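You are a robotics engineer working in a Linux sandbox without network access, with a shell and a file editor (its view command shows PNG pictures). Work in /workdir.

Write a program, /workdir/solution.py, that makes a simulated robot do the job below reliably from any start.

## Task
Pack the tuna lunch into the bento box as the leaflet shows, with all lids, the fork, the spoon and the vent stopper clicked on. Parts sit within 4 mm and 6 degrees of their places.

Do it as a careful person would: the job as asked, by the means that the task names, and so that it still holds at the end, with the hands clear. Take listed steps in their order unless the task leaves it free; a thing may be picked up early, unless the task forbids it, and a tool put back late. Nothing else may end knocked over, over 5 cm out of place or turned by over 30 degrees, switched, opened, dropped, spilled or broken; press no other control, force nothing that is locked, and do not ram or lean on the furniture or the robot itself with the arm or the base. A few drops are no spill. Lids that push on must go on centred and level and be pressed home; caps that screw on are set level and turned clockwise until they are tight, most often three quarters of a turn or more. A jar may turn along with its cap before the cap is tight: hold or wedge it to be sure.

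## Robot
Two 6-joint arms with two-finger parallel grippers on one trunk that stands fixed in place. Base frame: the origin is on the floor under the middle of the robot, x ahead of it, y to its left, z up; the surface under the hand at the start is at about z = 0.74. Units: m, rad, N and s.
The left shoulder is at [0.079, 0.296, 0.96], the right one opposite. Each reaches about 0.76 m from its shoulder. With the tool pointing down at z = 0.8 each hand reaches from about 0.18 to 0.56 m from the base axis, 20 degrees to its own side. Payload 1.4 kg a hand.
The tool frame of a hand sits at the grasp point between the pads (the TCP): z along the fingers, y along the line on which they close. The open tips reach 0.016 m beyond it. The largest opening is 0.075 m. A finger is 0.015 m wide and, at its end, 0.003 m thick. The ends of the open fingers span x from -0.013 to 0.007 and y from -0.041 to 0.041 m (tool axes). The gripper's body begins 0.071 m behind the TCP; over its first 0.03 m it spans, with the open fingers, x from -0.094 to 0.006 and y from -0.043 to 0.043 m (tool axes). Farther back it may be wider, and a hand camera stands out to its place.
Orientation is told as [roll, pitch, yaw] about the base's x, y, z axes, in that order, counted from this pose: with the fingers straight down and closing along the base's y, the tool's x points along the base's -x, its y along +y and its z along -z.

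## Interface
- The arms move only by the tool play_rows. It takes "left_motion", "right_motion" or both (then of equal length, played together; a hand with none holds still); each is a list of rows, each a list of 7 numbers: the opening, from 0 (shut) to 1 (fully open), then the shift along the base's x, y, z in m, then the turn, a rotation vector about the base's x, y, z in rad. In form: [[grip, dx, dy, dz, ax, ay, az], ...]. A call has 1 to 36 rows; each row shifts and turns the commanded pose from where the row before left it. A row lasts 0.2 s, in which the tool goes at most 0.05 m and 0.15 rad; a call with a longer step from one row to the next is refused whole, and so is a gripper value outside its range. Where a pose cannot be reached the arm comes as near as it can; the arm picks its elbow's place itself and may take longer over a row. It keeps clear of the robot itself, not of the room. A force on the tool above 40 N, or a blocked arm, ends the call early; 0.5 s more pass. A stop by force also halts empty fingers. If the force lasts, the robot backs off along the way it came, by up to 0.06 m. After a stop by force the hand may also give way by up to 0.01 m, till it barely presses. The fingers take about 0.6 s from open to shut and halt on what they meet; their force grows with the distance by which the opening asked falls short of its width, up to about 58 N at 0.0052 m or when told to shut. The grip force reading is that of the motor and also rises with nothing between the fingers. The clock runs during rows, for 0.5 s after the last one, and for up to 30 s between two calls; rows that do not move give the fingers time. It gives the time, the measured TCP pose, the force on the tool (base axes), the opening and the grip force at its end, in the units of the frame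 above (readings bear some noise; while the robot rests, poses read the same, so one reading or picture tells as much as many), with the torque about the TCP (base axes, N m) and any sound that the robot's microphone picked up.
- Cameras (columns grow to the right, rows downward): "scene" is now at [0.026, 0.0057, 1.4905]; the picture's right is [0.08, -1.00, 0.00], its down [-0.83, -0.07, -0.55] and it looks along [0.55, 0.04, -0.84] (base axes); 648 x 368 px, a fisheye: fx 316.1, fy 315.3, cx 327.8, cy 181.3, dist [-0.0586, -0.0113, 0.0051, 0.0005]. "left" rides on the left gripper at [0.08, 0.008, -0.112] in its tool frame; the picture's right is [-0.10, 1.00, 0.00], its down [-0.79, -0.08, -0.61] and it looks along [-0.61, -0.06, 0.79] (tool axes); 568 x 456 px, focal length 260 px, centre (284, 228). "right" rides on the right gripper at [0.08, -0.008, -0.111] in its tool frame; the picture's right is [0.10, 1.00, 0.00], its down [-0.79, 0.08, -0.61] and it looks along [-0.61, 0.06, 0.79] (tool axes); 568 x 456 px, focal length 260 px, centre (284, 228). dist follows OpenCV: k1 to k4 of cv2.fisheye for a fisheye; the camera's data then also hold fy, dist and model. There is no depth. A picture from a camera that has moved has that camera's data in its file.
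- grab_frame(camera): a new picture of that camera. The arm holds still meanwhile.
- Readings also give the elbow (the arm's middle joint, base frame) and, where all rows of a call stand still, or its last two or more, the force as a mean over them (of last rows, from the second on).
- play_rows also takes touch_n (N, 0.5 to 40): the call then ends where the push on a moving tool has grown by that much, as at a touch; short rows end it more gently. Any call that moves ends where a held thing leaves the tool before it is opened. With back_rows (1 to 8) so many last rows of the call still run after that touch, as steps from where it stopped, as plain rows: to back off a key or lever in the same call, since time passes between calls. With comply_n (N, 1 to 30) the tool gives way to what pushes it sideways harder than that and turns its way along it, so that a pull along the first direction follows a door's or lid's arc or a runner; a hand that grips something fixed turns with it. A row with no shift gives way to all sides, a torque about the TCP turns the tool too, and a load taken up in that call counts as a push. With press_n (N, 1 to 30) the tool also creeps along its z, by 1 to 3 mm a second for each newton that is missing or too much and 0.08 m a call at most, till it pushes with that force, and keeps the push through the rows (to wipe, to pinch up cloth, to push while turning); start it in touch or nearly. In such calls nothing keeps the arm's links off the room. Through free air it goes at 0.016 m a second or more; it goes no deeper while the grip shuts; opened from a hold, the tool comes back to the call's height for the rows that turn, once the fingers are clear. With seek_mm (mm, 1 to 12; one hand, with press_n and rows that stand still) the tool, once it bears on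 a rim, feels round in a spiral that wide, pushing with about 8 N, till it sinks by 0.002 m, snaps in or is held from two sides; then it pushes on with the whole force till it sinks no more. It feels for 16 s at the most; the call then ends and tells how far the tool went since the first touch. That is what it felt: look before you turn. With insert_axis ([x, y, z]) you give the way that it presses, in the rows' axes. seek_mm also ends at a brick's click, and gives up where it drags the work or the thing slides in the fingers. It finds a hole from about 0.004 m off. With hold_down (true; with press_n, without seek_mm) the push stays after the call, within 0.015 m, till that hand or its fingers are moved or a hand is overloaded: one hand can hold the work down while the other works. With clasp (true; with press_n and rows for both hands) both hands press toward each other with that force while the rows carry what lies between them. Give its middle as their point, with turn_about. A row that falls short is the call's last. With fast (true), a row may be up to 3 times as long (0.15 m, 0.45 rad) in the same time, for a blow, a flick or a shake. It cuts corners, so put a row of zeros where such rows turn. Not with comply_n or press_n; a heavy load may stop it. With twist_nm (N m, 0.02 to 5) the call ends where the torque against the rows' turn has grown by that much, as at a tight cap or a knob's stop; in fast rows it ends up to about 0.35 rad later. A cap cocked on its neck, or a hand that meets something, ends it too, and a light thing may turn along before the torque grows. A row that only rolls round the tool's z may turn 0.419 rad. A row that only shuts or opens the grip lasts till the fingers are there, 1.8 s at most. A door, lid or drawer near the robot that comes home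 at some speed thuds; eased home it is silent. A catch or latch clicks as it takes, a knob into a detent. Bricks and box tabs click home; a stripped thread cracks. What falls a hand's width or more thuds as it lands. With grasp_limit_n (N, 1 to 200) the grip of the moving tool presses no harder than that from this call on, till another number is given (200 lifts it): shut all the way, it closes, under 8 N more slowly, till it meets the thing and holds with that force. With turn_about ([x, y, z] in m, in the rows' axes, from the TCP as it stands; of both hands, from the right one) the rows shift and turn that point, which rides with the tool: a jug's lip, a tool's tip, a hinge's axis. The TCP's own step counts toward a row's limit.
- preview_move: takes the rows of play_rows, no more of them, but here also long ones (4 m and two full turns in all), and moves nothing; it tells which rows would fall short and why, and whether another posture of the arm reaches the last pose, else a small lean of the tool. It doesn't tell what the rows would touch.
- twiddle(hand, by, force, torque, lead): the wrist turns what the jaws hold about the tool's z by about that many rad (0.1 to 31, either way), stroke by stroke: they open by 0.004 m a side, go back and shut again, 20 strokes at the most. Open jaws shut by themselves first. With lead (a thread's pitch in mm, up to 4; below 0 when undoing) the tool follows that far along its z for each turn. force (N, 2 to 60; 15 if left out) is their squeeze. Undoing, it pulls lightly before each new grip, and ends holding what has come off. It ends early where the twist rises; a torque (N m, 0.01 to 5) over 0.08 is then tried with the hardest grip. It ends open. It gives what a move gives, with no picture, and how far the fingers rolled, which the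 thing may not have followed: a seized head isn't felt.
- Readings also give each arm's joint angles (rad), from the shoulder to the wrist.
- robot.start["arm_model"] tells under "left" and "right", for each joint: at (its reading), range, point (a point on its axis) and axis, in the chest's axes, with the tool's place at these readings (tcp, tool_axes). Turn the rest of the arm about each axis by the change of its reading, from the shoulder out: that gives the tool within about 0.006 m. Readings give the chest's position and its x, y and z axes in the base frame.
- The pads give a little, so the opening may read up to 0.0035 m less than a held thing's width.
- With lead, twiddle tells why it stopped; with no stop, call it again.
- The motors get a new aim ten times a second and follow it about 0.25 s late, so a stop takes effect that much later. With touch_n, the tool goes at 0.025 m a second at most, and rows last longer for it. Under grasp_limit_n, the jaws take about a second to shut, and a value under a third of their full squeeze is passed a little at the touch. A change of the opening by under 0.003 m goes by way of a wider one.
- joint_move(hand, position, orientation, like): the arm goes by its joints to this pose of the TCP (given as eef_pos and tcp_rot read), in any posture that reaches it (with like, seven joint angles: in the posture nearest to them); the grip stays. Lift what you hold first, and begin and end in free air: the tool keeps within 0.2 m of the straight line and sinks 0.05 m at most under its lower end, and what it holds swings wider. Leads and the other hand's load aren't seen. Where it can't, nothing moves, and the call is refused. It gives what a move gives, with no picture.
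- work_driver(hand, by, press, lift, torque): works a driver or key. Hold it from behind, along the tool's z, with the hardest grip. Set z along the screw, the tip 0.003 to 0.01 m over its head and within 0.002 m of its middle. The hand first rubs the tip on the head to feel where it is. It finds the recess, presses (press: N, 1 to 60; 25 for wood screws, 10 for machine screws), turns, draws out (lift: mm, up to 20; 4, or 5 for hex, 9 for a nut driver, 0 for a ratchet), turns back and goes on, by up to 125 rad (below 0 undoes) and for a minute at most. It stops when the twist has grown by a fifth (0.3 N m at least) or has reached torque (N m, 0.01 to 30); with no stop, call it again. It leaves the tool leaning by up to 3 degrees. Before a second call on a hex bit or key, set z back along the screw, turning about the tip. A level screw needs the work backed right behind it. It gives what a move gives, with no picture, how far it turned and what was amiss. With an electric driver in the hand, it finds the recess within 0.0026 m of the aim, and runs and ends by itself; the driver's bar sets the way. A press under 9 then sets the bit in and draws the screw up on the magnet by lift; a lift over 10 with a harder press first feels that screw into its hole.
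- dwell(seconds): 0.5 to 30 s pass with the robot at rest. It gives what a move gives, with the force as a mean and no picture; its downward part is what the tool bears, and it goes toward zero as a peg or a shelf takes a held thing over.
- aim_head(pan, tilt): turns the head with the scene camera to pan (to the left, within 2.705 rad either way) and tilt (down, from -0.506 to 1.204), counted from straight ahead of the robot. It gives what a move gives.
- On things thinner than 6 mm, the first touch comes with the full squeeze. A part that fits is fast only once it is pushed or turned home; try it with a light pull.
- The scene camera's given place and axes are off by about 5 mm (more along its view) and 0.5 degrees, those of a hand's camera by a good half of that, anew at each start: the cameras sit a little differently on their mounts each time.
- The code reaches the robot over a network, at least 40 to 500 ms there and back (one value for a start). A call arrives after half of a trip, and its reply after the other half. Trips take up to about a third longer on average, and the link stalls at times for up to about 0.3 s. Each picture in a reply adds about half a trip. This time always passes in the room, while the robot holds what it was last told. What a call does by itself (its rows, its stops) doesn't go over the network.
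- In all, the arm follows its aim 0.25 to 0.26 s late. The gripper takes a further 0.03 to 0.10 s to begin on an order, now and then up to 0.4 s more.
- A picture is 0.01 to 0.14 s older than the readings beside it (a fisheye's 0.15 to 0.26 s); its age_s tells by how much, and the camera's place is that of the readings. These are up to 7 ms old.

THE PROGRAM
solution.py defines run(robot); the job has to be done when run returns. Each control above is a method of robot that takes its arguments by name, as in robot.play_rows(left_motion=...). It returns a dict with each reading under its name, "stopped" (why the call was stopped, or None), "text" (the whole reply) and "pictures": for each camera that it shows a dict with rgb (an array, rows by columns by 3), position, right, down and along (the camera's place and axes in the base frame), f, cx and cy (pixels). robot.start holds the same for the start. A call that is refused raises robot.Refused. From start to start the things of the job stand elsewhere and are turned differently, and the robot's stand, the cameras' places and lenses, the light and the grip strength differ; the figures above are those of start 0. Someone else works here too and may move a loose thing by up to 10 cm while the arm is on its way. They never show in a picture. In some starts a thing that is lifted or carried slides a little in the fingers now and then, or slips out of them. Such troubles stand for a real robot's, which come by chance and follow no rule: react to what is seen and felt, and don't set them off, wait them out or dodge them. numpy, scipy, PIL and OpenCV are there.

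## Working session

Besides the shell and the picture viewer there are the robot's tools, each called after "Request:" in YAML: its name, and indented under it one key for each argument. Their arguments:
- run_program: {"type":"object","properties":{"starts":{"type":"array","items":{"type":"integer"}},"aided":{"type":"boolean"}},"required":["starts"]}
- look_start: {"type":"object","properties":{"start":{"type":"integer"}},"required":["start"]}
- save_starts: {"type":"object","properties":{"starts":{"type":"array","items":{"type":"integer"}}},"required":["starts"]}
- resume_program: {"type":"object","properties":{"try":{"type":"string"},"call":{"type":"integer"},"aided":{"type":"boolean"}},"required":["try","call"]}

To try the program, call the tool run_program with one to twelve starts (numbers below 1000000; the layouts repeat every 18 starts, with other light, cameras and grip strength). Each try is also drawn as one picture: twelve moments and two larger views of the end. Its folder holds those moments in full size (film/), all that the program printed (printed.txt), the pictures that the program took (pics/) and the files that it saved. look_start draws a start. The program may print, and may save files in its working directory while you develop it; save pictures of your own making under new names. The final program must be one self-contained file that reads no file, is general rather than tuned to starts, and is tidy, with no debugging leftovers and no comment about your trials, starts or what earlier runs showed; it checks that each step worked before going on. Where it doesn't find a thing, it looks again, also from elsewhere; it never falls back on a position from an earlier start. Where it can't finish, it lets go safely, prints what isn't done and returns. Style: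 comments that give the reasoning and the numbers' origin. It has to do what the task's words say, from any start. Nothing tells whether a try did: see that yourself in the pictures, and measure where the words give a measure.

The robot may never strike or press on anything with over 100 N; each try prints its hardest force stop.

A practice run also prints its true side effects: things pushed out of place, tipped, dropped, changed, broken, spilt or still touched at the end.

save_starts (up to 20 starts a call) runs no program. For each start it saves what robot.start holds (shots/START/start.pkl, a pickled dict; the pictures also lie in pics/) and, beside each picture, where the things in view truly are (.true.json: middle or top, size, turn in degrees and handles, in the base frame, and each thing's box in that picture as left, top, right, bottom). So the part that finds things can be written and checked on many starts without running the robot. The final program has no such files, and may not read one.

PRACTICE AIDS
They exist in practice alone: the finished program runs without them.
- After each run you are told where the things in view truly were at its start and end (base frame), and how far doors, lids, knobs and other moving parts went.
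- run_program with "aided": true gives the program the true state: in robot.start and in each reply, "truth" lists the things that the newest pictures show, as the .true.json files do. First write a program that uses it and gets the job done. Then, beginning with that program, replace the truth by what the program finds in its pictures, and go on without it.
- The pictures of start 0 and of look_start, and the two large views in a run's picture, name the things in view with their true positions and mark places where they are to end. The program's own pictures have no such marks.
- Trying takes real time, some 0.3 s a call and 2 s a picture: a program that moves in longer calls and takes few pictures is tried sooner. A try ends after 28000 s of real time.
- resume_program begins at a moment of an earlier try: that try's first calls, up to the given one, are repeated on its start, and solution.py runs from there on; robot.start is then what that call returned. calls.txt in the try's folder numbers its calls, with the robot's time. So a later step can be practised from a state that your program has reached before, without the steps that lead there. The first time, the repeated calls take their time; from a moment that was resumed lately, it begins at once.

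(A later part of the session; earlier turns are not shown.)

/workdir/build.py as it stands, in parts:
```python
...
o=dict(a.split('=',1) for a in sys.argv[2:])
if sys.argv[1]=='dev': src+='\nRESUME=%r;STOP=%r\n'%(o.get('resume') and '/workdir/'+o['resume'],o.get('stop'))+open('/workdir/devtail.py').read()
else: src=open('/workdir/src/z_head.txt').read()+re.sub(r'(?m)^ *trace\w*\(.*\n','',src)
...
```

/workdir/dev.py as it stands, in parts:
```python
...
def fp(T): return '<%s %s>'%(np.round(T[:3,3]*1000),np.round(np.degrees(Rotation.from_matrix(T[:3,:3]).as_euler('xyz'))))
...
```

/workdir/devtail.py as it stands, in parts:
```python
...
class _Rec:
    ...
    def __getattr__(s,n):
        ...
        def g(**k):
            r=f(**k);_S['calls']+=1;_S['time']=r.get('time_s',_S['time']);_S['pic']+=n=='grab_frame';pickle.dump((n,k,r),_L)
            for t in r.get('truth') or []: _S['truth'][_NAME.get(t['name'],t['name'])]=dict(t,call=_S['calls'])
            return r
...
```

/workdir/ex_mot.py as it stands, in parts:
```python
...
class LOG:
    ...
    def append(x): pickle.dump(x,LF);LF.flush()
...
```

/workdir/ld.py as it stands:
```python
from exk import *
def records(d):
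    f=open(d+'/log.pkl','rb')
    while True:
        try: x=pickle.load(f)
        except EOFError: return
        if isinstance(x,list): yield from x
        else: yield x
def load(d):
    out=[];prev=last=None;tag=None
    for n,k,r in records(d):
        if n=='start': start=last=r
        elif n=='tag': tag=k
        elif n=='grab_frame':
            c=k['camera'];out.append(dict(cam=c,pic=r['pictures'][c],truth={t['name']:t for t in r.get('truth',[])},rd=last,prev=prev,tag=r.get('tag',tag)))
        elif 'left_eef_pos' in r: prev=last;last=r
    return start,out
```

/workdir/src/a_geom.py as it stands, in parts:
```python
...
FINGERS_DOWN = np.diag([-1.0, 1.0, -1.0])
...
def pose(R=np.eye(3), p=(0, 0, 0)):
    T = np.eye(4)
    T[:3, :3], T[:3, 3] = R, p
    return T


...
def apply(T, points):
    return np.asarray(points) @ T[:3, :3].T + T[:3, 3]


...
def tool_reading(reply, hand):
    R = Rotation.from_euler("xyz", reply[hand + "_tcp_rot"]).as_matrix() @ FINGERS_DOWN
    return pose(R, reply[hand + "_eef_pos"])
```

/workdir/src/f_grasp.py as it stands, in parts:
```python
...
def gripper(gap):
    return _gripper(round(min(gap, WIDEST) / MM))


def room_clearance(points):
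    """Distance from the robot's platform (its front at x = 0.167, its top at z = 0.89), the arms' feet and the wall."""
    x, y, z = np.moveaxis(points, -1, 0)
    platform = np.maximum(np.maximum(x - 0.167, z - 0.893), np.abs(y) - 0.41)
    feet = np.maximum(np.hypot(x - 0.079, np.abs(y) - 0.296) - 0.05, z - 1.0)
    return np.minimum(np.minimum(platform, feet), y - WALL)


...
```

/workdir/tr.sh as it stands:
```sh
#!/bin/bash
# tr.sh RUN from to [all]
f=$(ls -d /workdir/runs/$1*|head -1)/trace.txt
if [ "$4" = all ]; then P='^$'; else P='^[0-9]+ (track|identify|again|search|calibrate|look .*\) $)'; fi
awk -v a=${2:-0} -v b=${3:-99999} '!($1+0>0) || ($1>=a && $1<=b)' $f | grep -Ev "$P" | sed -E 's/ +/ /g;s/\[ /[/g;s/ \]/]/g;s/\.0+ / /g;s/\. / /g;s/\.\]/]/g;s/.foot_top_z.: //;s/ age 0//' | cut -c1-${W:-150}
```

Request:
run_program:
  starts: [38,23,24,26,28,29,30,32,34,35,37,39]
  aided: true

```text
start 38: the program ran to its end; ended at 1085 s after 579 calls; force stops 0; side effects: none; picture: runs/013_start38/film.png
truly, at the start (base frame, m): bento box middle [0.532, 0.106, 0.771], turned -86.0 degrees; long divider middle [0.531, 0.344, 0.776], turned 0.0 degrees; short divider middle [0.672, 0.488, 0.776], turned -90.0 degrees; ice pack middle [0.63, -0.14, 0.758], turned -90.0 degrees; tuna salad tub middle [0.545, -0.14, 0.766], turned -90.0 degrees; cracker pack middle [0.551, -0.367, 0.769], turned 67.0 degrees; mayonnaise pot middle [0.468, -0.352, 0.77], turned -45.0 degrees; celery pot middle [0.699, -0.185, 0.76], turned -18.0 degrees; onion pot middle [0.38, -0.007, 0.76], turned -166.0 degrees; salad tub lid middle [0.469, -0.098, 0.755], turned 83.0 degrees; mayonnaise pot lid middle [0.47, -0.444, 0.745], turned -68.0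 degrees; celery pot lid middle [0.361, -0.081, 0.755], turned 132.0 degrees; onion pot lid middle [0.373, -0.283, 0.755], turned 53.0 degrees; bento lid middle [0.501, 0.463, 0.767], turned 0.0 degrees; lunch fork middle [0.456, 0.295, 0.762], turned 0.0 degrees; lunch spoon middle [0.606, 0.295, 0.762], turned 0.0 degrees
truly, at the end (base frame, m): bento box middle [0.533, 0.106, 0.771], turned -87.0 degrees; bento lid middle [0.533, 0.106, 0.812], turned -87.0 degrees; lunch fork middle [0.478, 0.103, 0.814], turned -87.0 degrees; lunch spoon middle [0.588, 0.109, 0.814], turned -87.0 degrees; vent stopper middle [0.539, 0.006, 0.809], turned 165.0 degrees; checked napkin middle [0.461, -0.582, 0.755], its own corners [[0.486, -0.549, 0.741], [0.522, -0.675, 0.741], [0.487, -0.539, 0.749], [0.402, -0.487, 0.741]], 31% lying open; food board middle [0.506, -0.21, 0.745], turned -90.0 degrees

start 23: the program did not end by itself; ended at 18633 s after 29138 calls; force stops 0; side effects: none; picture: runs/013_start23/film.png
truly, at the start (base frame, m): bento box middle [0.413, 0.155, 0.771], turned 3.0 degrees; long divider middle [0.343, 0.449, 0.776], turned -1.0 degrees; short divider middle [0.487, 0.59, 0.776], turned -91.0 degrees; ice pack middle [0.553, -0.113, 0.755], turned -33.0 degrees; tuna salad tub middle [0.372, -0.07, 0.766], turned -157.0 degrees; cracker pack middle [0.249, -0.086, 0.772], turned -176.0 degrees; mayonnaise pot middle [0.218, -0.286, 0.76], turned -156.0 degrees; celery pot middle [0.235, -0.209, 0.77], turned -79.0 degrees; onion pot middle [0.249, -0.008, 0.77], turned -130.0 degrees; salad tub lid middle [0.395, -0.18, 0.755], turned -90.0 degrees; mayonnaise pot lid middle [0.484, -0.261, 0.753], turned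 14.0 degrees; celery pot lid middle [0.219, 0.1, 0.745], turned 165.0 degrees; onion pot lid middle [0.218, 0.209, 0.745], turned -22.0 degrees; bento lid middle [0.311, 0.63, 0.767], turned -132.0 degrees; lunch fork middle [0.267, 0.401, 0.762], turned -1.0 degrees; lunch spoon middle [0.417, 0.398, 0.762], turned -1.0 degrees
truly, at the end (base frame, m): bento box middle [0.413, 0.157, 0.771], turned 2.0 degrees; long divider middle [0.414, 0.148, 0.77], turned 2.0 degrees; short divider middle [0.442, 0.196, 0.77], turned 92.0 degrees; tuna salad tub middle [0.364, 0.192, 0.776], turned -178.0 degrees; cracker pack middle [0.249, -0.086, 0.772], turned -176.0 degrees; mayonnaise pot middle [0.337, 0.105, 0.764], turned -153.0 degrees; celery pot middle [0.416, 0.107, 0.764], turned -83.0 degrees; onion pot middle [0.494, 0.111, 0.764], turned -133.0 degrees; salad tub lid middle [0.364, 0.192, 0.79], turned 2.0 degrees; mayonnaise pot lid middle [0.337, 0.105, 0.782], turned 154.0 degrees; celery pot lid middle [0.219, 0.1, 0.745], turned 165.0 degrees; onion pot lid middle [0.218, 0.209, 0.745], turned -22.0 degrees; bento lid middle [0.311, 0.63, 0.767], turned -132.0 degrees; lunch fork middle [0.267, 0.401, 0.762], turned -1.0 degrees; lunch spoon middle [0.417, 0.398, 0.762], turned -1.0 degrees; food board middle [0.355, -0.11, 0.745], turned -90.0 degrees

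start 24: the program ran to its end; ended at 659 s after 323 calls; force stops 0; side effects: lb mayonnaise lid is still touched; picture: runs/013_start24/film.png
truly, at the start (base frame, m): bento box middle [0.302, 0.051, 0.771], turned -69.0 degrees; long divider middle [0.346, 0.3, 0.776], turned -1.0 degrees; short divider middle [0.488, 0.442, 0.776], turned -91.0 degrees; ice pack middle [0.496, -0.083, 0.754], turned 83.0 degrees; tuna salad tub middle [0.49, -0.196, 0.766], turned -166.0 degrees; cracker pack middle [0.369, -0.144, 0.772], turned 77.0 degrees; mayonnaise pot middle [0.366, -0.285, 0.77], turned -167.0 degrees; celery pot middle [0.542, -0.335, 0.765], turned -179.0 degrees; onion pot middle [0.321, -0.21, 0.77], turned 81.0 degrees; salad tub lid middle [0.419, -0.41, 0.754], turned 37.0 degrees; mayonnaise pot lid middle [0.267, -0.329, 0.755], turned -52.0 degrees; celery pot lid middle [0.283, -0.48, 0.745], turned -67.0 degrees; onion pot lid middle [0.215, -0.183, 0.755], turned -161.0 degrees; bento lid middle [0.276, 0.493, 0.767], turned 101.0 degrees; lunch fork middle [0.27, 0.252, 0.762], turned -1.0 degrees; lunch spoon middle [0.42, 0.25, 0.762], turned -1.0 degrees
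truly, at the end (base frame, m): bento box middle [0.304, 0.05, 0.771], turned -70.0 degrees; long divider middle [0.295, 0.046, 0.77], turned -70.0 degrees; short divider middle [0.35, 0.034, 0.77], turned -159.0 degrees; ice pack middle [0.323, 0.108, 0.752], turned 110.0 degrees; tuna salad tub middle [0.323, 0.108, 0.776], turned -70.0 degrees; cracker pack middle [0.369, -0.144, 0.772], turned 77.0 degrees; mayonnaise pot middle [0.232, 0.107, 0.764], turned -162.0 degrees; celery pot middle [0.259, 0.034, 0.764], turned -75.0 degrees; onion pot middle [0.284, -0.04, 0.764], turned -10.0 degrees; salad tub lid middle [0.323, 0.108, 0.79], turned 110.0 degrees; mayonnaise pot lid middle [0.21, -0.414, 0.99], turned -59.0 degrees; celery pot lid middle [0.283, -0.48, 0.745], turned -67.0 degrees; onion pot lid middle [0.215, -0.183, 0.755], turned -161.0 degrees; bento lid middle [0.275, 0.493, 0.767], turned 101.0 degrees; lunch fork middle [0.27, 0.252, 0.762], turned -1.0 degrees; lunch spoon middle [0.42, 0.25, 0.762], turned -1.0 degrees

start 26: the program ran to its end; ended at 116 s after 37 calls; force stops 0; side effects: lb long is still touched; picture: runs/013_start26/film.png
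truly, at the start (base frame, m): bento box middle [0.439, 0.055, 0.771], turned 173.0 degrees; long divider middle [0.395, 0.363, 0.776], turned -2.0 degrees; short divider middle [0.541, 0.501, 0.776], turned -92.0 degrees; ice pack middle [0.53, -0.14, 0.758], turned -90.0 degrees; tuna salad tub middle [0.445, -0.14, 0.766], turned -90.0 degrees; cracker pack middle [0.613, -0.24, 0.762], turned 142.0 degrees; mayonnaise pot middle [0.254, -0.389, 0.76], turned 89.0 degrees; celery pot middle [0.353, -0.247, 0.77], turned -81.0 degrees; onion pot middle [0.241, 0.069, 0.76], turned -72.0 degrees; salad tub lid middle [0.44, -0.392, 0.751], turned 115.0 degrees; mayonnaise pot lid middle [0.326, -0.34, 0.755], turned 70.0 degrees; celery pot lid middle [0.439, -0.258, 0.755], turned 63.0 degrees; onion pot lid middle [0.247, -0.039, 0.745], turned -118.0 degrees; bento lid middle [0.37, 0.483, 0.767], turned -2.0 degrees; lunch fork middle [0.318, 0.316, 0.762], turned -2.0 degrees; lunch spoon middle [0.468, 0.311, 0.762], turned -2.0 degrees
truly, at the end (base frame, m): bento box middle [0.439, 0.055, 0.771], turned 173.0 degrees; long divider middle [0.303, -0.002, 0.926], turned -89.0 degrees; short divider middle [0.541, 0.501, 0.776], turned -92.0 degrees; ice pack middle [0.53, -0.14, 0.758], turned -90.0 degrees; tuna salad tub middle [0.445, -0.14, 0.766], turned -90.0 degrees; cracker pack middle [0.613, -0.24, 0.762], turned 142.0 degrees; mayonnaise pot middle [0.254, -0.389, 0.76], turned 89.0 degrees; celery pot middle [0.353, -0.247, 0.77], turned -81.0 degrees; onion pot middle [0.241, 0.069, 0.76], turned -72.0 degrees; salad tub lid middle [0.44, -0.392, 0.751], turned 115.0 degrees; mayonnaise pot lid middle [0.326, -0.34, 0.755], turned 70.0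 degrees; celery pot lid middle [0.439, -0.258, 0.755], turned 63.0 degrees; onion pot lid middle [0.247, -0.039, 0.745], turned -118.0 degrees; bento lid middle [0.37, 0.483, 0.767], turned -2.0 degrees; lunch fork middle [0.318, 0.316, 0.762], turned -2.0 degrees; lunch spoon middle [0.468, 0.311, 0.762], turned -2.0 degrees
~~~~~~~~~^^^^^^
  File "solution.py", line 2261, in step
    self.hand_over(holder, legs[0], legs[1])
    ~~~~~~~~~~~~~~^^^^^^^^^^^^^^^^^^^^^^^^^^
  File "solution.py", line 2027, in hand_over
    if taker.error(tool) > 0.005:
       ^^^^^^^^^^^
AttributeError: 'Arm' object has no attribute 'error'

start 28: the program ran to its end; ended at 1351 s after 690 calls; force stops 0; side effects: none; picture: runs/013_start28/film.png
truly, at the start (base frame, m): bento box middle [0.344, 0.044, 0.771], turned -76.0 degrees; long divider middle [0.365, 0.297, 0.776], turned 5.0 degrees; short divider middle [0.493, 0.452, 0.776], turned -85.0 degrees; ice pack middle [0.513, -0.102, 0.756], turned 83.0 degrees; tuna salad tub middle [0.501, -0.242, 0.766], turned 84.0 degrees; cracker pack middle [0.311, -0.43, 0.767], turned 5.0 degrees; mayonnaise pot middle [0.267, -0.235, 0.77], turned 47.0 degrees; celery pot middle [0.23, -0.449, 0.76], turned 176.0 degrees; onion pot middle [0.576, -0.269, 0.76], turned -111.0 degrees; salad tub lid middle [0.437, -0.415, 0.754], turned 115.0 degrees; mayonnaise pot lid middle [0.22, -0.322, 0.755], turned -108.0 degrees; celery pot lid middle [0.23, -0.16, 0.755], turned 114.0 degrees; onion pot lid middle [0.297, -0.34, 0.755], turned -63.0 degrees; bento lid middle [0.318, 0.48, 0.767], turned 124.0 degrees; lunch fork middle [0.293, 0.241, 0.762], turned 5.0 degrees; lunch spoon middle [0.443,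 0.254, 0.762], turned 5.0 degrees
truly, at the end (base frame, m): bento box middle [0.335, 0.031, 0.771], turned -74.0 degrees; bento lid middle [0.335, 0.031, 0.813], turned -74.0 degrees; lunch fork middle [0.281, 0.016, 0.815], turned -75.0 degrees; lunch spoon middle [0.388, 0.046, 0.815], turned -74.0 degrees; vent stopper middle [0.362, -0.066, 0.81], turned -122.0 degrees; food board middle [0.355, -0.262, 0.745], turned -90.0 degrees; checked napkin middle [0.311, -0.632, 0.755], its own corners [[0.336, -0.599, 0.741], [0.372, -0.725, 0.741], [0.337, -0.589, 0.749], [0.252, -0.537, 0.741]], 31% lying open; lid board middle [0.359, 0.365, 0.751], turned -85.0 degrees

start 29: the program ran to its end; ended at 1076 s after 628 calls; force stops 1, the hardest at 40 N; side effects: none; picture: runs/013_start29/film.png
truly, at the start (base frame, m): bento box middle [0.413, 0.187, 0.771], turned 5.0 degrees; long divider middle [0.393, 0.39, 0.776], turned -3.0 degrees; short divider middle [0.541, 0.527, 0.776], turned -93.0 degrees; ice pack middle [0.543, -0.007, 0.757], turned -107.0 degrees; tuna salad tub middle [0.445, -0.09, 0.766], turned -90.0 degrees; cracker pack middle [0.638, -0.184, 0.762], turned 113.0 degrees; mayonnaise pot middle [0.516, -0.13, 0.77], turned -112.0 degrees; celery pot middle [0.367, -0.187, 0.77], turned 47.0 degrees; onion pot middle [0.243, -0.14, 0.77], turned 79.0 degrees; salad tub lid middle [0.439, -0.277, 0.755], turned 92.0 degrees; mayonnaise pot lid middle [0.244, -0.255, 0.755], turned 57.0 degrees; celery pot lid middle [0.354, -0.37, 0.745], turned 160.0 degrees; onion pot lid middle [0.243, -0.006, 0.751], turned -89.0 degrees; bento lid middle [0.348, 0.566, 0.767], turned 66.0 degrees; lunch fork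 middle [0.315, 0.345, 0.762], turned -3.0 degrees; lunch spoon middle [0.465, 0.337, 0.762], turned -3.0 degrees
truly, at the end (base frame, m): bento box middle [0.413, 0.188, 0.771], turned 5.0 degrees; bento lid middle [0.413, 0.188, 0.812], turned 5.0 degrees; lunch fork middle [0.417, 0.133, 0.814], turned 5.0 degrees; lunch spoon middle [0.408, 0.243, 0.814], turned 5.0 degrees; vent stopper middle [0.513, 0.197, 0.809], turned 86.0 degrees; checked napkin middle [0.361, -0.532, 0.755], its own corners [[0.386, -0.498, 0.741], [0.422, -0.625, 0.741], [0.387, -0.489, 0.749], [0.302, -0.437, 0.741]], 31% lying open; lid board middle [0.396, 0.459, 0.751], turned -93.0 degrees; food board middle [0.405, -0.16, 0.745], turned -90.0 degrees

start 30: the program ran to its end; ended at 798 s after 346 calls; force stops 0; side effects: none; picture: runs/013_start30/film.png
truly, at the start (base frame, m): bento box middle [0.332, 0.22, 0.771], turned 89.0 degrees; long divider middle [0.415, 0.481, 0.776], turned 0.0 degrees; short divider middle [0.556, 0.626, 0.776], turned -90.0 degrees; ice pack middle [0.434, -0.076, 0.758], turned -117.0 degrees; tuna salad tub middle [0.507, 0.188, 0.756], turned 137.0 degrees; cracker pack middle [0.244, -0.282, 0.767], turned -166.0 degrees; mayonnaise pot middle [0.287, 0.053, 0.765], turned -84.0 degrees; celery pot middle [0.59, 0.014, 0.766], turned -90.0 degrees; onion pot middle [0.601, -0.068, 0.76], turned 91.0 degrees; salad tub lid middle [0.551, -0.255, 0.752], turned -97.0 degrees; mayonnaise pot lid middle [0.264, -0.125, 0.755], turned 47.0 degrees; celery pot lid middle [0.377, -0.308, 0.745], turned -179.0 degrees; onion pot lid middle [0.34, -0.113, 0.755], turned 23.0 degrees; bento lid middle [0.383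, 0.645, 0.767], turned 162.0 degrees; lunch fork middle [0.34, 0.432, 0.762], turned 0.0 degrees; lunch spoon middle [0.49, 0.432, 0.762], turned 0.0 degrees
truly, at the end (base frame, m): bento box middle [0.332, 0.22, 0.771], turned 89.0 degrees; long divider middle [0.341, 0.22, 0.77], turned 89.0 degrees; short divider middle [0.296, 0.25, 0.77], turned -1.0 degrees; ice pack middle [0.294, 0.173, 0.752], turned 90.0 degrees; tuna salad tub middle [0.293, 0.173, 0.776], turned 89.0 degrees; cracker pack middle [0.244, -0.282, 0.767], turned -166.0 degrees; mayonnaise pot middle [0.287, 0.053, 0.765], turned -84.0 degrees; celery pot middle [0.381, 0.22, 0.764], turned -32.0 degrees; onion pot middle [0.382, 0.298, 0.764], turned 133.0 degrees; salad tub lid middle [0.293, 0.173, 0.79], turned -90.0 degrees; mayonnaise pot lid middle [0.264, -0.125, 0.755], turned 47.0 degrees; celery pot lid middle [0.377, -0.308, 0.745], turned -179.0 degrees; onion pot lid middle [0.34, -0.113, 0.755], turned 23.0 degrees; bento lid middle [0.383, 0.645, 0.767], turned 162.0 degrees; lunch fork middle [0.34, 0.431, 0.762], turned 0.0 degrees; lunch spoon middle [0.49, 0.432, 0.762], turned 0.0 degrees
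.pose(self.seat.base) @ self.seat.pose
           ~~~~~~~~~~~~~~~~^^^^^^^^^^^^^^^^
  File "solution.py", line 923, in pose
    return self.pose(self.parent[name]) @ self.nominal[name] @ twist(self._get(name), self.shape[name].middle)
                     ~~~~~~~~~~~^^^^^^
KeyError: 'mayonnaise pot'

start 32: the program ran to its end; ended at 169 s after 65 calls; force stops 0; side effects: lb long is still touched; picture: runs/013_start32/film.png
truly, at the start (base frame, m): bento box middle [0.368, 0.141, 0.771], turned -176.0 degrees; long divider middle [0.346, 0.424, 0.776], turned 0.0 degrees; short divider middle [0.488, 0.567, 0.776], turned -90.0 degrees; ice pack middle [0.497, -0.041, 0.758], turned 18.0 degrees; tuna salad tub middle [0.27, -0.146, 0.766], turned 170.0 degrees; cracker pack middle [0.586, -0.204, 0.762], turned 163.0 degrees; mayonnaise pot middle [0.225, -0.324, 0.765], turned 63.0 degrees; celery pot middle [0.342, -0.271, 0.77], turned -10.0 degrees; onion pot middle [0.372, -0.09, 0.77], turned 66.0 degrees; salad tub lid middle [0.466, -0.325, 0.752], turned 80.0 degrees; mayonnaise pot lid middle [0.287, 0.0, 0.751], turned 7.0 degrees; celery pot lid middle [0.508, -0.148, 0.755], turned 92.0 degrees; onion pot lid middle [0.375, -0.376, 0.745], turned 53.0 degrees; bento lid middle [0.326, 0.609, 0.767], turned 79.0 degrees; lunch fork middle [0.27, 0.375, 0.762], turned 0.0 degrees; lunch spoon middle [0.42, 0.374, 0.762], turned 0.0 degrees
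truly, at the end (base frame, m): bento box middle [0.368, 0.141, 0.771], turned -176.0 degrees; long divider middle [0.378, 0.074, 0.93], turned 75.0 degrees; short divider middle [0.488, 0.567, 0.776], turned -90.0 degrees; ice pack middle [0.497, -0.041, 0.758], turned 18.0 degrees; tuna salad tub middle [0.27, -0.146, 0.766], turned 170.0 degrees; cracker pack middle [0.586, -0.204, 0.762], turned 163.0 degrees; mayonnaise pot middle [0.225, -0.324, 0.765], turned 63.0 degrees; celery pot middle [0.342, -0.271, 0.77], turned -10.0 degrees; onion pot middle [0.372, -0.09, 0.77], turned 66.0 degrees; mayonnaise pot lid middle [0.287, 0.0, 0.751], turned 7.0 degrees; bento lid middle [0.326, 0.609, 0.767], turned 79.0 degrees; lunch fork middle [0.27, 0.375, 0.762], turned 0.0 degrees; lunch spoon middle [0.42, 0.374, 0.762], turned 0.0 degrees; vent stopper middle [0.537, 0.244, 0.748], turned -132.0 degrees; food board middle [0.355, -0.16, 0.745], turned -90.0 degrees; bento leaflet middle [0.695, 0.127, 0.873], turned -90.0 degrees
~~~~~~~~~^^^^^^
  File "solution.py", line 2261, in step
    self.hand_over(holder, legs[0], legs[1])
    ~~~~~~~~~~~~~~^^^^^^^^^^^^^^^^^^^^^^^^^^
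  File "solution.py", line 2027, in hand_over
    if taker.error(tool) > 0.005:
       ^^^^^^^^^^^
AttributeError: 'Arm' object has no attribute 'error'

start 34: the program ran to its end; ended at 1162 s after 670 calls; force stops 0; side effects: none; picture: runs/013_start34/film.png
truly, at the start (base frame, m): bento box middle [0.371, 0.226, 0.771], turned -92.0 degrees; long divider middle [0.36, 0.469, 0.776], turned 4.0 degrees; short divider middle [0.49, 0.623, 0.776], turned -86.0 degrees; ice pack middle [0.573, -0.116, 0.748], turned -71.0 degrees; tuna salad tub middle [0.477, -0.019, 0.766], turned -84.0 degrees; cracker pack middle [0.247, -0.01, 0.772], turned 0.0 degrees; mayonnaise pot middle [0.365, -0.009, 0.77], turned -21.0 degrees; celery pot middle [0.209, -0.21, 0.77], turned -5.0 degrees; onion pot middle [0.497, -0.211, 0.77], turned 13.0 degrees; salad tub lid middle [0.406, -0.267, 0.753], turned 72.0 degrees; mayonnaise pot lid middle [0.219, -0.31, 0.745], turned -82.0 degrees; celery pot lid middle [0.41, -0.134, 0.755], turned 67.0 degrees; onion pot lid middle [0.218, 0.109, 0.745], turned -67.0 degrees; bento lid middle [0.311, 0.657, 0.767], turned -119.0 degrees; lunch fork middle [0.289, 0.415, 0.762], turned 4.0 degrees; lunch spoon middle [0.438, 0.426, 0.762], turned 4.0 degrees
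truly, at the end (base frame, m): bento box middle [0.372, 0.225, 0.771], turned -92.0 degrees; onion pot lid middle [0.218, 0.109, 0.745], turned -67.0 degrees; bento lid middle [0.372, 0.225, 0.812], turned -92.0 degrees; lunch fork middle [0.317, 0.228, 0.814], turned -92.0 degrees; lunch spoon middle [0.427, 0.224, 0.814], turned -92.0 degrees; vent stopper middle [0.369, 0.125, 0.809], turned -73.0 degrees; checked napkin middle [0.311, -0.482, 0.755], its own corners [[0.336, -0.449, 0.741], [0.372, -0.575, 0.741], [0.337, -0.439, 0.749], [0.252, -0.387, 0.741]], 31% lying open; lid board middle [0.355, 0.538, 0.751], turned -86.0 degrees; food board middle [0.355, -0.11, 0.745], turned -90.0 degrees

start 35: the program ran to its end; ended at 816 s after 390 calls; force stops 0; side effects: lb onion lid is still touched; picture: runs/013_start35/film.png
truly, at the start (base frame, m): bento box middle [0.425, 0.15, 0.771], turned -90.0 degrees; long divider middle [0.402, 0.391, 0.776], turned -2.0 degrees; short divider middle [0.549, 0.529, 0.776], turned -92.0 degrees; ice pack middle [0.566, 0.086, 0.748], turned 99.0 degrees; tuna salad tub middle [0.445, -0.09, 0.766], turned -90.0 degrees; cracker pack middle [0.458, -0.336, 0.762], turned 173.0 degrees; mayonnaise pot middle [0.406, -0.239, 0.77], turned -121.0 degrees; celery pot middle [0.286, -0.237, 0.77], turned 118.0 degrees; onion pot middle [0.557, -0.277, 0.77], turned -129.0 degrees; salad tub lid middle [0.348, -0.34, 0.745], turned -178.0 degrees; mayonnaise pot lid middle [0.534, -0.201, 0.755], turned -19.0 degrees; celery pot lid middle [0.273, -0.112, 0.755], turned 25.0 degrees; onion pot lid middle [0.248, -0.016, 0.752], turned -113.0 degrees; bento lid middle [0.397, 0.576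, 0.767], turned -66.0 degrees; lunch fork middle [0.325, 0.345, 0.762], turned -2.0 degrees; lunch spoon middle [0.475, 0.339, 0.762], turned -2.0 degrees
truly, at the end (base frame, m): bento box middle [0.427, 0.151, 0.771], turned -91.0 degrees; long divider middle [0.418, 0.152, 0.77], turned -91.0 degrees; ice pack middle [0.465, 0.198, 0.752], turned 90.0 degrees; tuna salad tub middle [0.466, 0.198, 0.776], turned -91.0 degrees; cracker pack middle [0.458, -0.336, 0.762], turned 173.0 degrees; mayonnaise pot middle [0.379, 0.229, 0.764], turned -68.0 degrees; celery pot middle [0.378, 0.151, 0.764], turned -166.0 degrees; onion pot middle [0.377, 0.074, 0.764], turned -130.0 degrees; salad tub lid middle [0.348, -0.34, 0.745], turned -178.0 degrees; mayonnaise pot lid middle [0.379, 0.229, 0.782], turned -35.0 degrees; celery pot lid middle [0.378, 0.151, 0.782], turned 115.0 degrees; onion pot lid middle [0.381, 0.074, 0.837], turned -52.0 degrees; bento lid middle [0.398, 0.576, 0.767], turned -66.0 degrees; lunch spoon middle [0.475, 0.338, 0.762], turned -2.0 degrees; food board middle [0.405, -0.16, 0.745], turned -90.0 degrees; checked napkin middle [0.361, -0.532, 0.755], its own corners [[0.386, -0.498, 0.741], [0.422, -0.625, 0.741], [0.387, -0.489, 0.749], [0.302, -0.437, 0.741]], 31% lying open

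start 37: the program ran to its end; ended at 1696 s after 947 calls; force stops 34, the hardest at 40 N; side effects: none; picture: runs/013_start37/film.png
truly, at the start (base frame, m): bento box middle [0.505, 0.183, 0.771], turned -98.0 degrees; long divider middle [0.469, 0.435, 0.776], turned 7.0 degrees; short divider middle [0.59, 0.595, 0.776], turned -83.0 degrees; ice pack middle [0.47, -0.208, 0.758], turned -100.0 degrees; tuna salad tub middle [0.46, -0.347, 0.761], turned 164.0 degrees; cracker pack middle [0.341, -0.333, 0.767], turned 8.0 degrees; mayonnaise pot middle [0.302, -0.114, 0.77], turned -24.0 degrees; celery pot middle [0.681, -0.115, 0.76], turned 129.0 degrees; onion pot middle [0.374, -0.231, 0.77], turned -142.0 degrees; salad tub lid middle [0.589, -0.301, 0.755], turned 116.0 degrees; mayonnaise pot lid middle [0.373, -0.131, 0.755], turned 179.0 degrees; celery pot lid middle [0.322, -0.024, 0.755], turned 70.0 degrees; onion pot lid middle [0.292, 0.054, 0.745], turned 72.0 degrees; bento lid middle [0.424, 0.549, 0.767], turned 7.0 degrees; lunch fork middle [0.4, 0.376, 0.762], turned 7.0 degrees; lunch spoon middle [0.549, 0.396, 0.762], turned 7.0 degrees
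truly, at the end (base frame, m): bento box middle [0.566, 0.169, 0.771], turned -95.0 degrees; bento lid middle [0.566, 0.169, 0.812], turned -95.0 degrees; lunch fork middle [0.511, 0.174, 0.814], turned -95.0 degrees; lunch spoon middle [0.548, 0.396, 0.762], turned 7.0 degrees; vent stopper middle [0.557, 0.07, 0.809], turned 111.0 degrees; checked napkin middle [0.411, -0.532, 0.755], its own corners [[0.436, -0.499, 0.741], [0.472, -0.625, 0.741], [0.437, -0.489, 0.749], [0.352, -0.437, 0.741]], 31% lying open; lid board middle [0.459, 0.503, 0.751], turned -83.0 degrees; food board middle [0.446, -0.163, 0.745], turned -89.0 degrees

start 39: the program ran to its end; ended at 1190 s after 639 calls; force stops 0; side effects: none; picture: runs/013_start39/film.png
truly, at the start (base frame, m): bento box middle [0.431, 0.053, 0.771], turned -94.0 degrees; long divider middle [0.4, 0.294, 0.776], turned 2.0 degrees; short divider middle [0.536, 0.443, 0.776], turned -88.0 degrees; ice pack middle [0.641, -0.219, 0.748], turned 23.0 degrees; tuna salad tub middle [0.488, -0.152, 0.766], turned -91.0 degrees; cracker pack middle [0.555, -0.365, 0.772], turned -54.0 degrees; mayonnaise pot middle [0.304, -0.258, 0.77], turned -55.0 degrees; celery pot middle [0.363, -0.439, 0.76], turned -58.0 degrees; onion pot middle [0.464, -0.435, 0.76], turned 3.0 degrees; salad tub lid middle [0.5, -0.264, 0.755], turned -13.0 degrees; mayonnaise pot lid middle [0.251, 0.03, 0.745], turned 53.0 degrees; celery pot lid middle [0.299, -0.349, 0.755], turned -2.0 degrees; onion pot lid middle [0.306, -0.129, 0.755], turned -156.0 degrees; bento lid middle [0.378, 0.473, 0.767], turned -77.0 degrees; lunch fork middle [0.326, 0.243, 0.762], turned 2.0 degrees; lunch spoon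 middle [0.476, 0.248, 0.762], turned 2.0 degrees
truly, at the end (base frame, m): bento box middle [0.429, 0.056, 0.771], turned -94.0 degrees; cracker pack middle [0.461, -0.025, 0.766], turned -95.0 degrees; bento lid middle [0.429, 0.056, 0.813], turned -94.0 degrees; lunch fork middle [0.374, 0.061, 0.815], turned -94.0 degrees; lunch spoon middle [0.484, 0.052, 0.815], turned -94.0 degrees; vent stopper middle [0.421, -0.044, 0.81], turned -40.0 degrees; food board middle [0.405, -0.26, 0.745], turned -90.0 degrees; checked napkin middle [0.361, -0.632, 0.755], its own corners [[0.386, -0.598, 0.741], [0.422, -0.725, 0.741], [0.387, -0.589, 0.749], [0.302, -0.537, 0.741]], 31% lying open; lid board middle [0.398, 0.363, 0.751], turned -88.0 degrees
```

```bash
cd /workdir; export OMP_NUM_THREADS=1 OPENBLAS_NUM_THREADS=1; ls -la runs/013_start23/log.pkl; df -h . | tail -1; python sm.py 013 | cut -c1-520; W=140 ./tr.sh 013_start23 0 99999 | awk '/=====/{l=NR} {a[NR]=$0} END{for(i=l;i<l+22;i++)print a[i]}'
```

```text
-rw-r--r-- 1 agent agent 164128255 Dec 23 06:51 runs/013_start23/log.pkl
/dev/vda        252G  5.6G   76G   7% /
013_start23  last celL
    ice@101 g2; may@212 p2 [refused, refused, refused, refused]; celL@342 [refused, refused, refused, refused];
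013_start24 323 END sim 659 real 771 cpu 63 MB 179 last mayL
    tub@121 p2; mayL@276 ["293:what it goes on cant be", "299:what it goes on cant be", "305:what it goes on cant be", "311:what it goes on cant be"] FAILED;
013_start26 37 END sim 116 real 174 cpu 28 MB 179 last LD
    LD@17 [CRASH];
013_start28 690 END sim 1351 real 1880 cpu 286 MB 277 last stp
    cel@209 g2; mayL@280 g2; celL@319 ["364:it cant be seen in its ", 374:it has gone from its pla, 385:no way was found to take, 395:it has gone from its pla] FAILED; spo@498 p2 g2; for@564 p2 g2; stp@621 p2 g2;
013_start29 628 END sim 1076 real 1388 cpu 80 MB 190 last stp
    ice@94 [104:the arm stopped on its w, 120:it has slid in the finge]; tubL@157 p4 [165:the fingers met somethin]; cel@267 [269:it has gone from its pla]; celL@348 p7; cra@452 g2;
013_start30 346 END sim 798 real 912 cpu 99 MB 285 last mayL
    tubL@153 p2 [169:it has slid in the finge]; may@210 [220:no way was found to take, 232:no way was found to take, 244:no way was found to take, 256:no way was found to take] FAILED; cel@280 g2; mayL@343 [CRASH];
013_start32 65 END sim 169 real 220 cpu 35 MB 187 last LD
    LD@17 g3 ["30:the fingers didnt close", "45:the fingers didnt close", CRASH];
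013_start34 628 END sim 1162 real 1465 cpu 126 MB 187 last stp
    LD@17 g2 ["30:the fingers didnt close"]; ice@112 g2; tubL@187 g2; oni@300 [303:it has gone from its pla]; mayL@329 g2; oniL@405 [refused, refused, refused, refused] FAILED; cra@461 [refused, 463:it has gone from its pla]; LID@493 p3;
013_start35 390 END sim 816 real 1072 cpu 177 MB 186 last oniL
    LD@17 g2 ["30:the fingers didnt close"]; tubL@162 [169:no way was found to take, 177:no way was found to take, 185:no way was found to take, 193:no way was found to take] FAILED; mayL@291 p3; oniL@374 [390:it has slid in the finge, 390:no way was found to go o, 390:no way was found to go o, 390:no way was found to go o] FAILED;
013_start37 947 END sim 1696 real 2136 cpu 158 MB 265 last stp
    LD@17 p2; SD@59 p8 g2 [67:the arm stopped on its w, 69:the arm stopped on its w, 71:the arm stopped on its w, 77:it has gone from its pla]; ice@261 g2; tub@303 g3 [315:it slipped out of the fi]; tubL@358 p7 g2 [501:the arm stopped on its w, 505:no way was found to take, 517:no way was found to take, 527:no way was found to take] FAILED; cel@568 g2; oni@607 p2 [619:it has slid in the finge]; cra@715 g4 [745:it has slid in the finge, 763:it has slid in the finge]; LID@793 ["826:it cant be seen in its ", "830:it c
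013_start38 579 END sim 1085 real 1373 cpu 102 MB 187 last stp
    ice@102 p2 g3; tub@174 g2; oniL@382 p2; spo@489 g2 ["499:the fingers didnt close"];
013_start39 639 END sim 1190 real 1501 cpu 91 MB 188 last stp
    for@441 p3 g3; stp@540 p4 g3 [548:it has gone from its pla];
342 ===== celery pot lid sim 674 real 720 cpu 52
342 route celery pot lid 0.815 ((left 0 0 [223 101 758] 64 0) (left 1 0 [421 109 795] 50 0))
348 reply left left hand out of reach, approached as far as the arm can: row 1 (row 1: the arm would meet the robot's body; short by 0.004 m
348 REFUSED it found no way there; nothing moved
349 reply left left hand out of reach, approached as far as the arm can: row 1 (row 1: the arm would meet the robot's body; short by 0.004 m
349 REFUSED it found no way there; nothing moved
350 reply left left hand out of reach, approached as far as the arm can: row 1 (row 1: the arm would meet the robot's body; short by 0.005 m
350 REFUSED it found no way there; nothing moved
351 reply left left hand out of reach, approached as far as the arm can: row 1 (row 1: the arm would meet the robot's body; short by 0.004 m
351 REFUSED it found no way there; nothing moved
351 TROUBLE celery pot lid the fingers met something
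351 route celery pot lid 0.986 ((right 0 20 [224 96 759] 64 0) (right 1 20 [419 105 796] 50 0))
352 reply left left hand out of reach, approached as far as the arm can: row 1 (row 1: the arm would meet the robot's body; short by 0.007 m
352 REFUSED it found no way there; nothing moved
353 reply left left hand out of reach, approached as far as the arm can: row 2 (row 2: the arm would meet the robot's body; short by 0.015 m
353 REFUSED it found no way there; nothing moved
354 reply right right hand out of reach, approached as far as the arm can: row 19 (row 19: the arm would meet the other arm; short by 0.026 
355 TROUBLE celery pot lid the arm stopped on its way: stopped in row 19 (left hand): the arm was blocked (arm near the other arm); the comm
355 route celery pot lid 0.986 ((right 0 20 [224 96 759] 64 0) (right 1 20 [419 105 796] 50 0))
356 reply right right hand out of reach, approached as far as the arm can: row 1 (row 1: the arm would meet the other arm; short by 0.01 m a
359 reply right right hand out of reach, approached as far as the arm can: row 1 (row 1: the arm would meet the other arm; short by 0.004 m 
360 reply right stopped (left hand): the arm was blocked (forearm on the other arm); the commanded pose is now the measured one
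```

```bash
cd /workdir; export OMP_NUM_THREADS=1 OPENBLAS_NUM_THREADS=1
python - <<'E'
s=open('devtail.py').read()
s=s.replace("            r=f(**k);","            if time.time()-_S['t0']>2700 or _S['calls']>1400: raise RuntimeError('dev cap')\n            r=f(**k);")
open('devtail.py','w').write(s)
import pickle
# cut the endless log
f=open('runs/013_start23/log.pkl','rb');out=[];n=0
while n<1100: out.append(pickle.load(f));n+=1
g=open('runs/013_start23/log.pkl','wb');[pickle.dump(o,g) for o in out]
E
head -520 runs/013_start23/trace.txt > t.tmp; mv t.tmp runs/013_start23/trace.txt
cat > t66.py <<'E'
from dev import *
import re
for d in sorted(glob.glob('runs/01[23]*')):
    c=0;shown=0;prev=None
    for n,k,r in records(d):
        if n in('move','look','start'): continue
        c+=1
        if "robot's body" in r['text'] and shown<5 and n=='play_rows':
            hand='left' if 'left_motion' in k else 'right';T=tool_reading(r,hand);g=gripper(r[hand+'_finger_gap']);rc=room_clearance(apply(T,g.points));i=rc.argmin();shown+=1
            print(d[-2:],c,hand,fp(T@pose(FINGERS_DOWN)),'rc %.0f'%(rc[i]*1000),np.int32(g.points[i]*1000),np.int32(apply(T,g.points[i])*1000),re.findall(r'short by [\d.]+ m',r['text'])[:1])
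E
python t66.py; grep -h "robot's body" runs/013_start23/calls.txt | head -1 | cut -c1-400; python - <<'E'
from dev import *
c=0
for n,k,r in records('runs/013_start23'):
    if n in('move','look','start'): continue
    c+=1
    if c in(348,): print([l for l in r['text'].split('\n') if 'reach' in l])
E
```

```text
23 216 right <[ 216. -291.  826.] [  3. -10.  89.]> rc 3 [  5  48 -42] [ 170 -303  869] ['short by 0.01 m']
23 219 right <[ 214. -291.  808.] [  3. -10.  89.]> rc 1 [  5  48 -42] [ 167 -302  851] ['short by 0.004 m']
23 220 right <[ 214. -291.  808.] [  3. -10.  89.]> rc 1 [  5  48 -42] [ 167 -302  851] ['short by 0.004 m']
23 221 right <[ 214. -291.  808.] [  3. -10.  89.]> rc 1 [  5  48 -42] [ 167 -302  851] ['short by 0.004 m']
23 222 right <[ 214. -291.  808.] [  3. -10.  89.]> rc 1 [  5  48 -42] [ 167 -302  851] ['short by 0.005 m']
28 355 right <[293.  67. 801.] [  2. -52.  58.]> rc 29 [  92   21 -130] [195 -60 809] ['short by 0.025 m']
34 408 left <[219. 106. 812.] [ -1.   9. -69.]> rc 5 [  5 -51 -42] [172  85 855] ['short by 0.014 m']
34 411 left <[216. 108. 796.] [ -1.   9. -69.]> rc 3 [  5 -51 -42] [169  88 839] ['short by 0.005 m']
34 412 left <[216. 108. 796.] [ -1.   9. -69.]> rc 3 [  5 -51 -42] [169  88 839] ['short by 0.005 m']
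34 413 left <[216. 108. 796.] [ -1.   9. -69.]> rc 3 [  5 -51 -42] [169  88 839] ['short by 0.005 m']
34 414 left <[216. 108. 796.] [ -1.   9. -69.]> rc 3 [  5 -51 -42] [169  88 839] ['short by 0.005 m']
["left hand out of reach, approached as far as the arm can: row 1 (row 1: the arm would meet the robot's body; short by 0.004 m and 0.0 rad)"]
```

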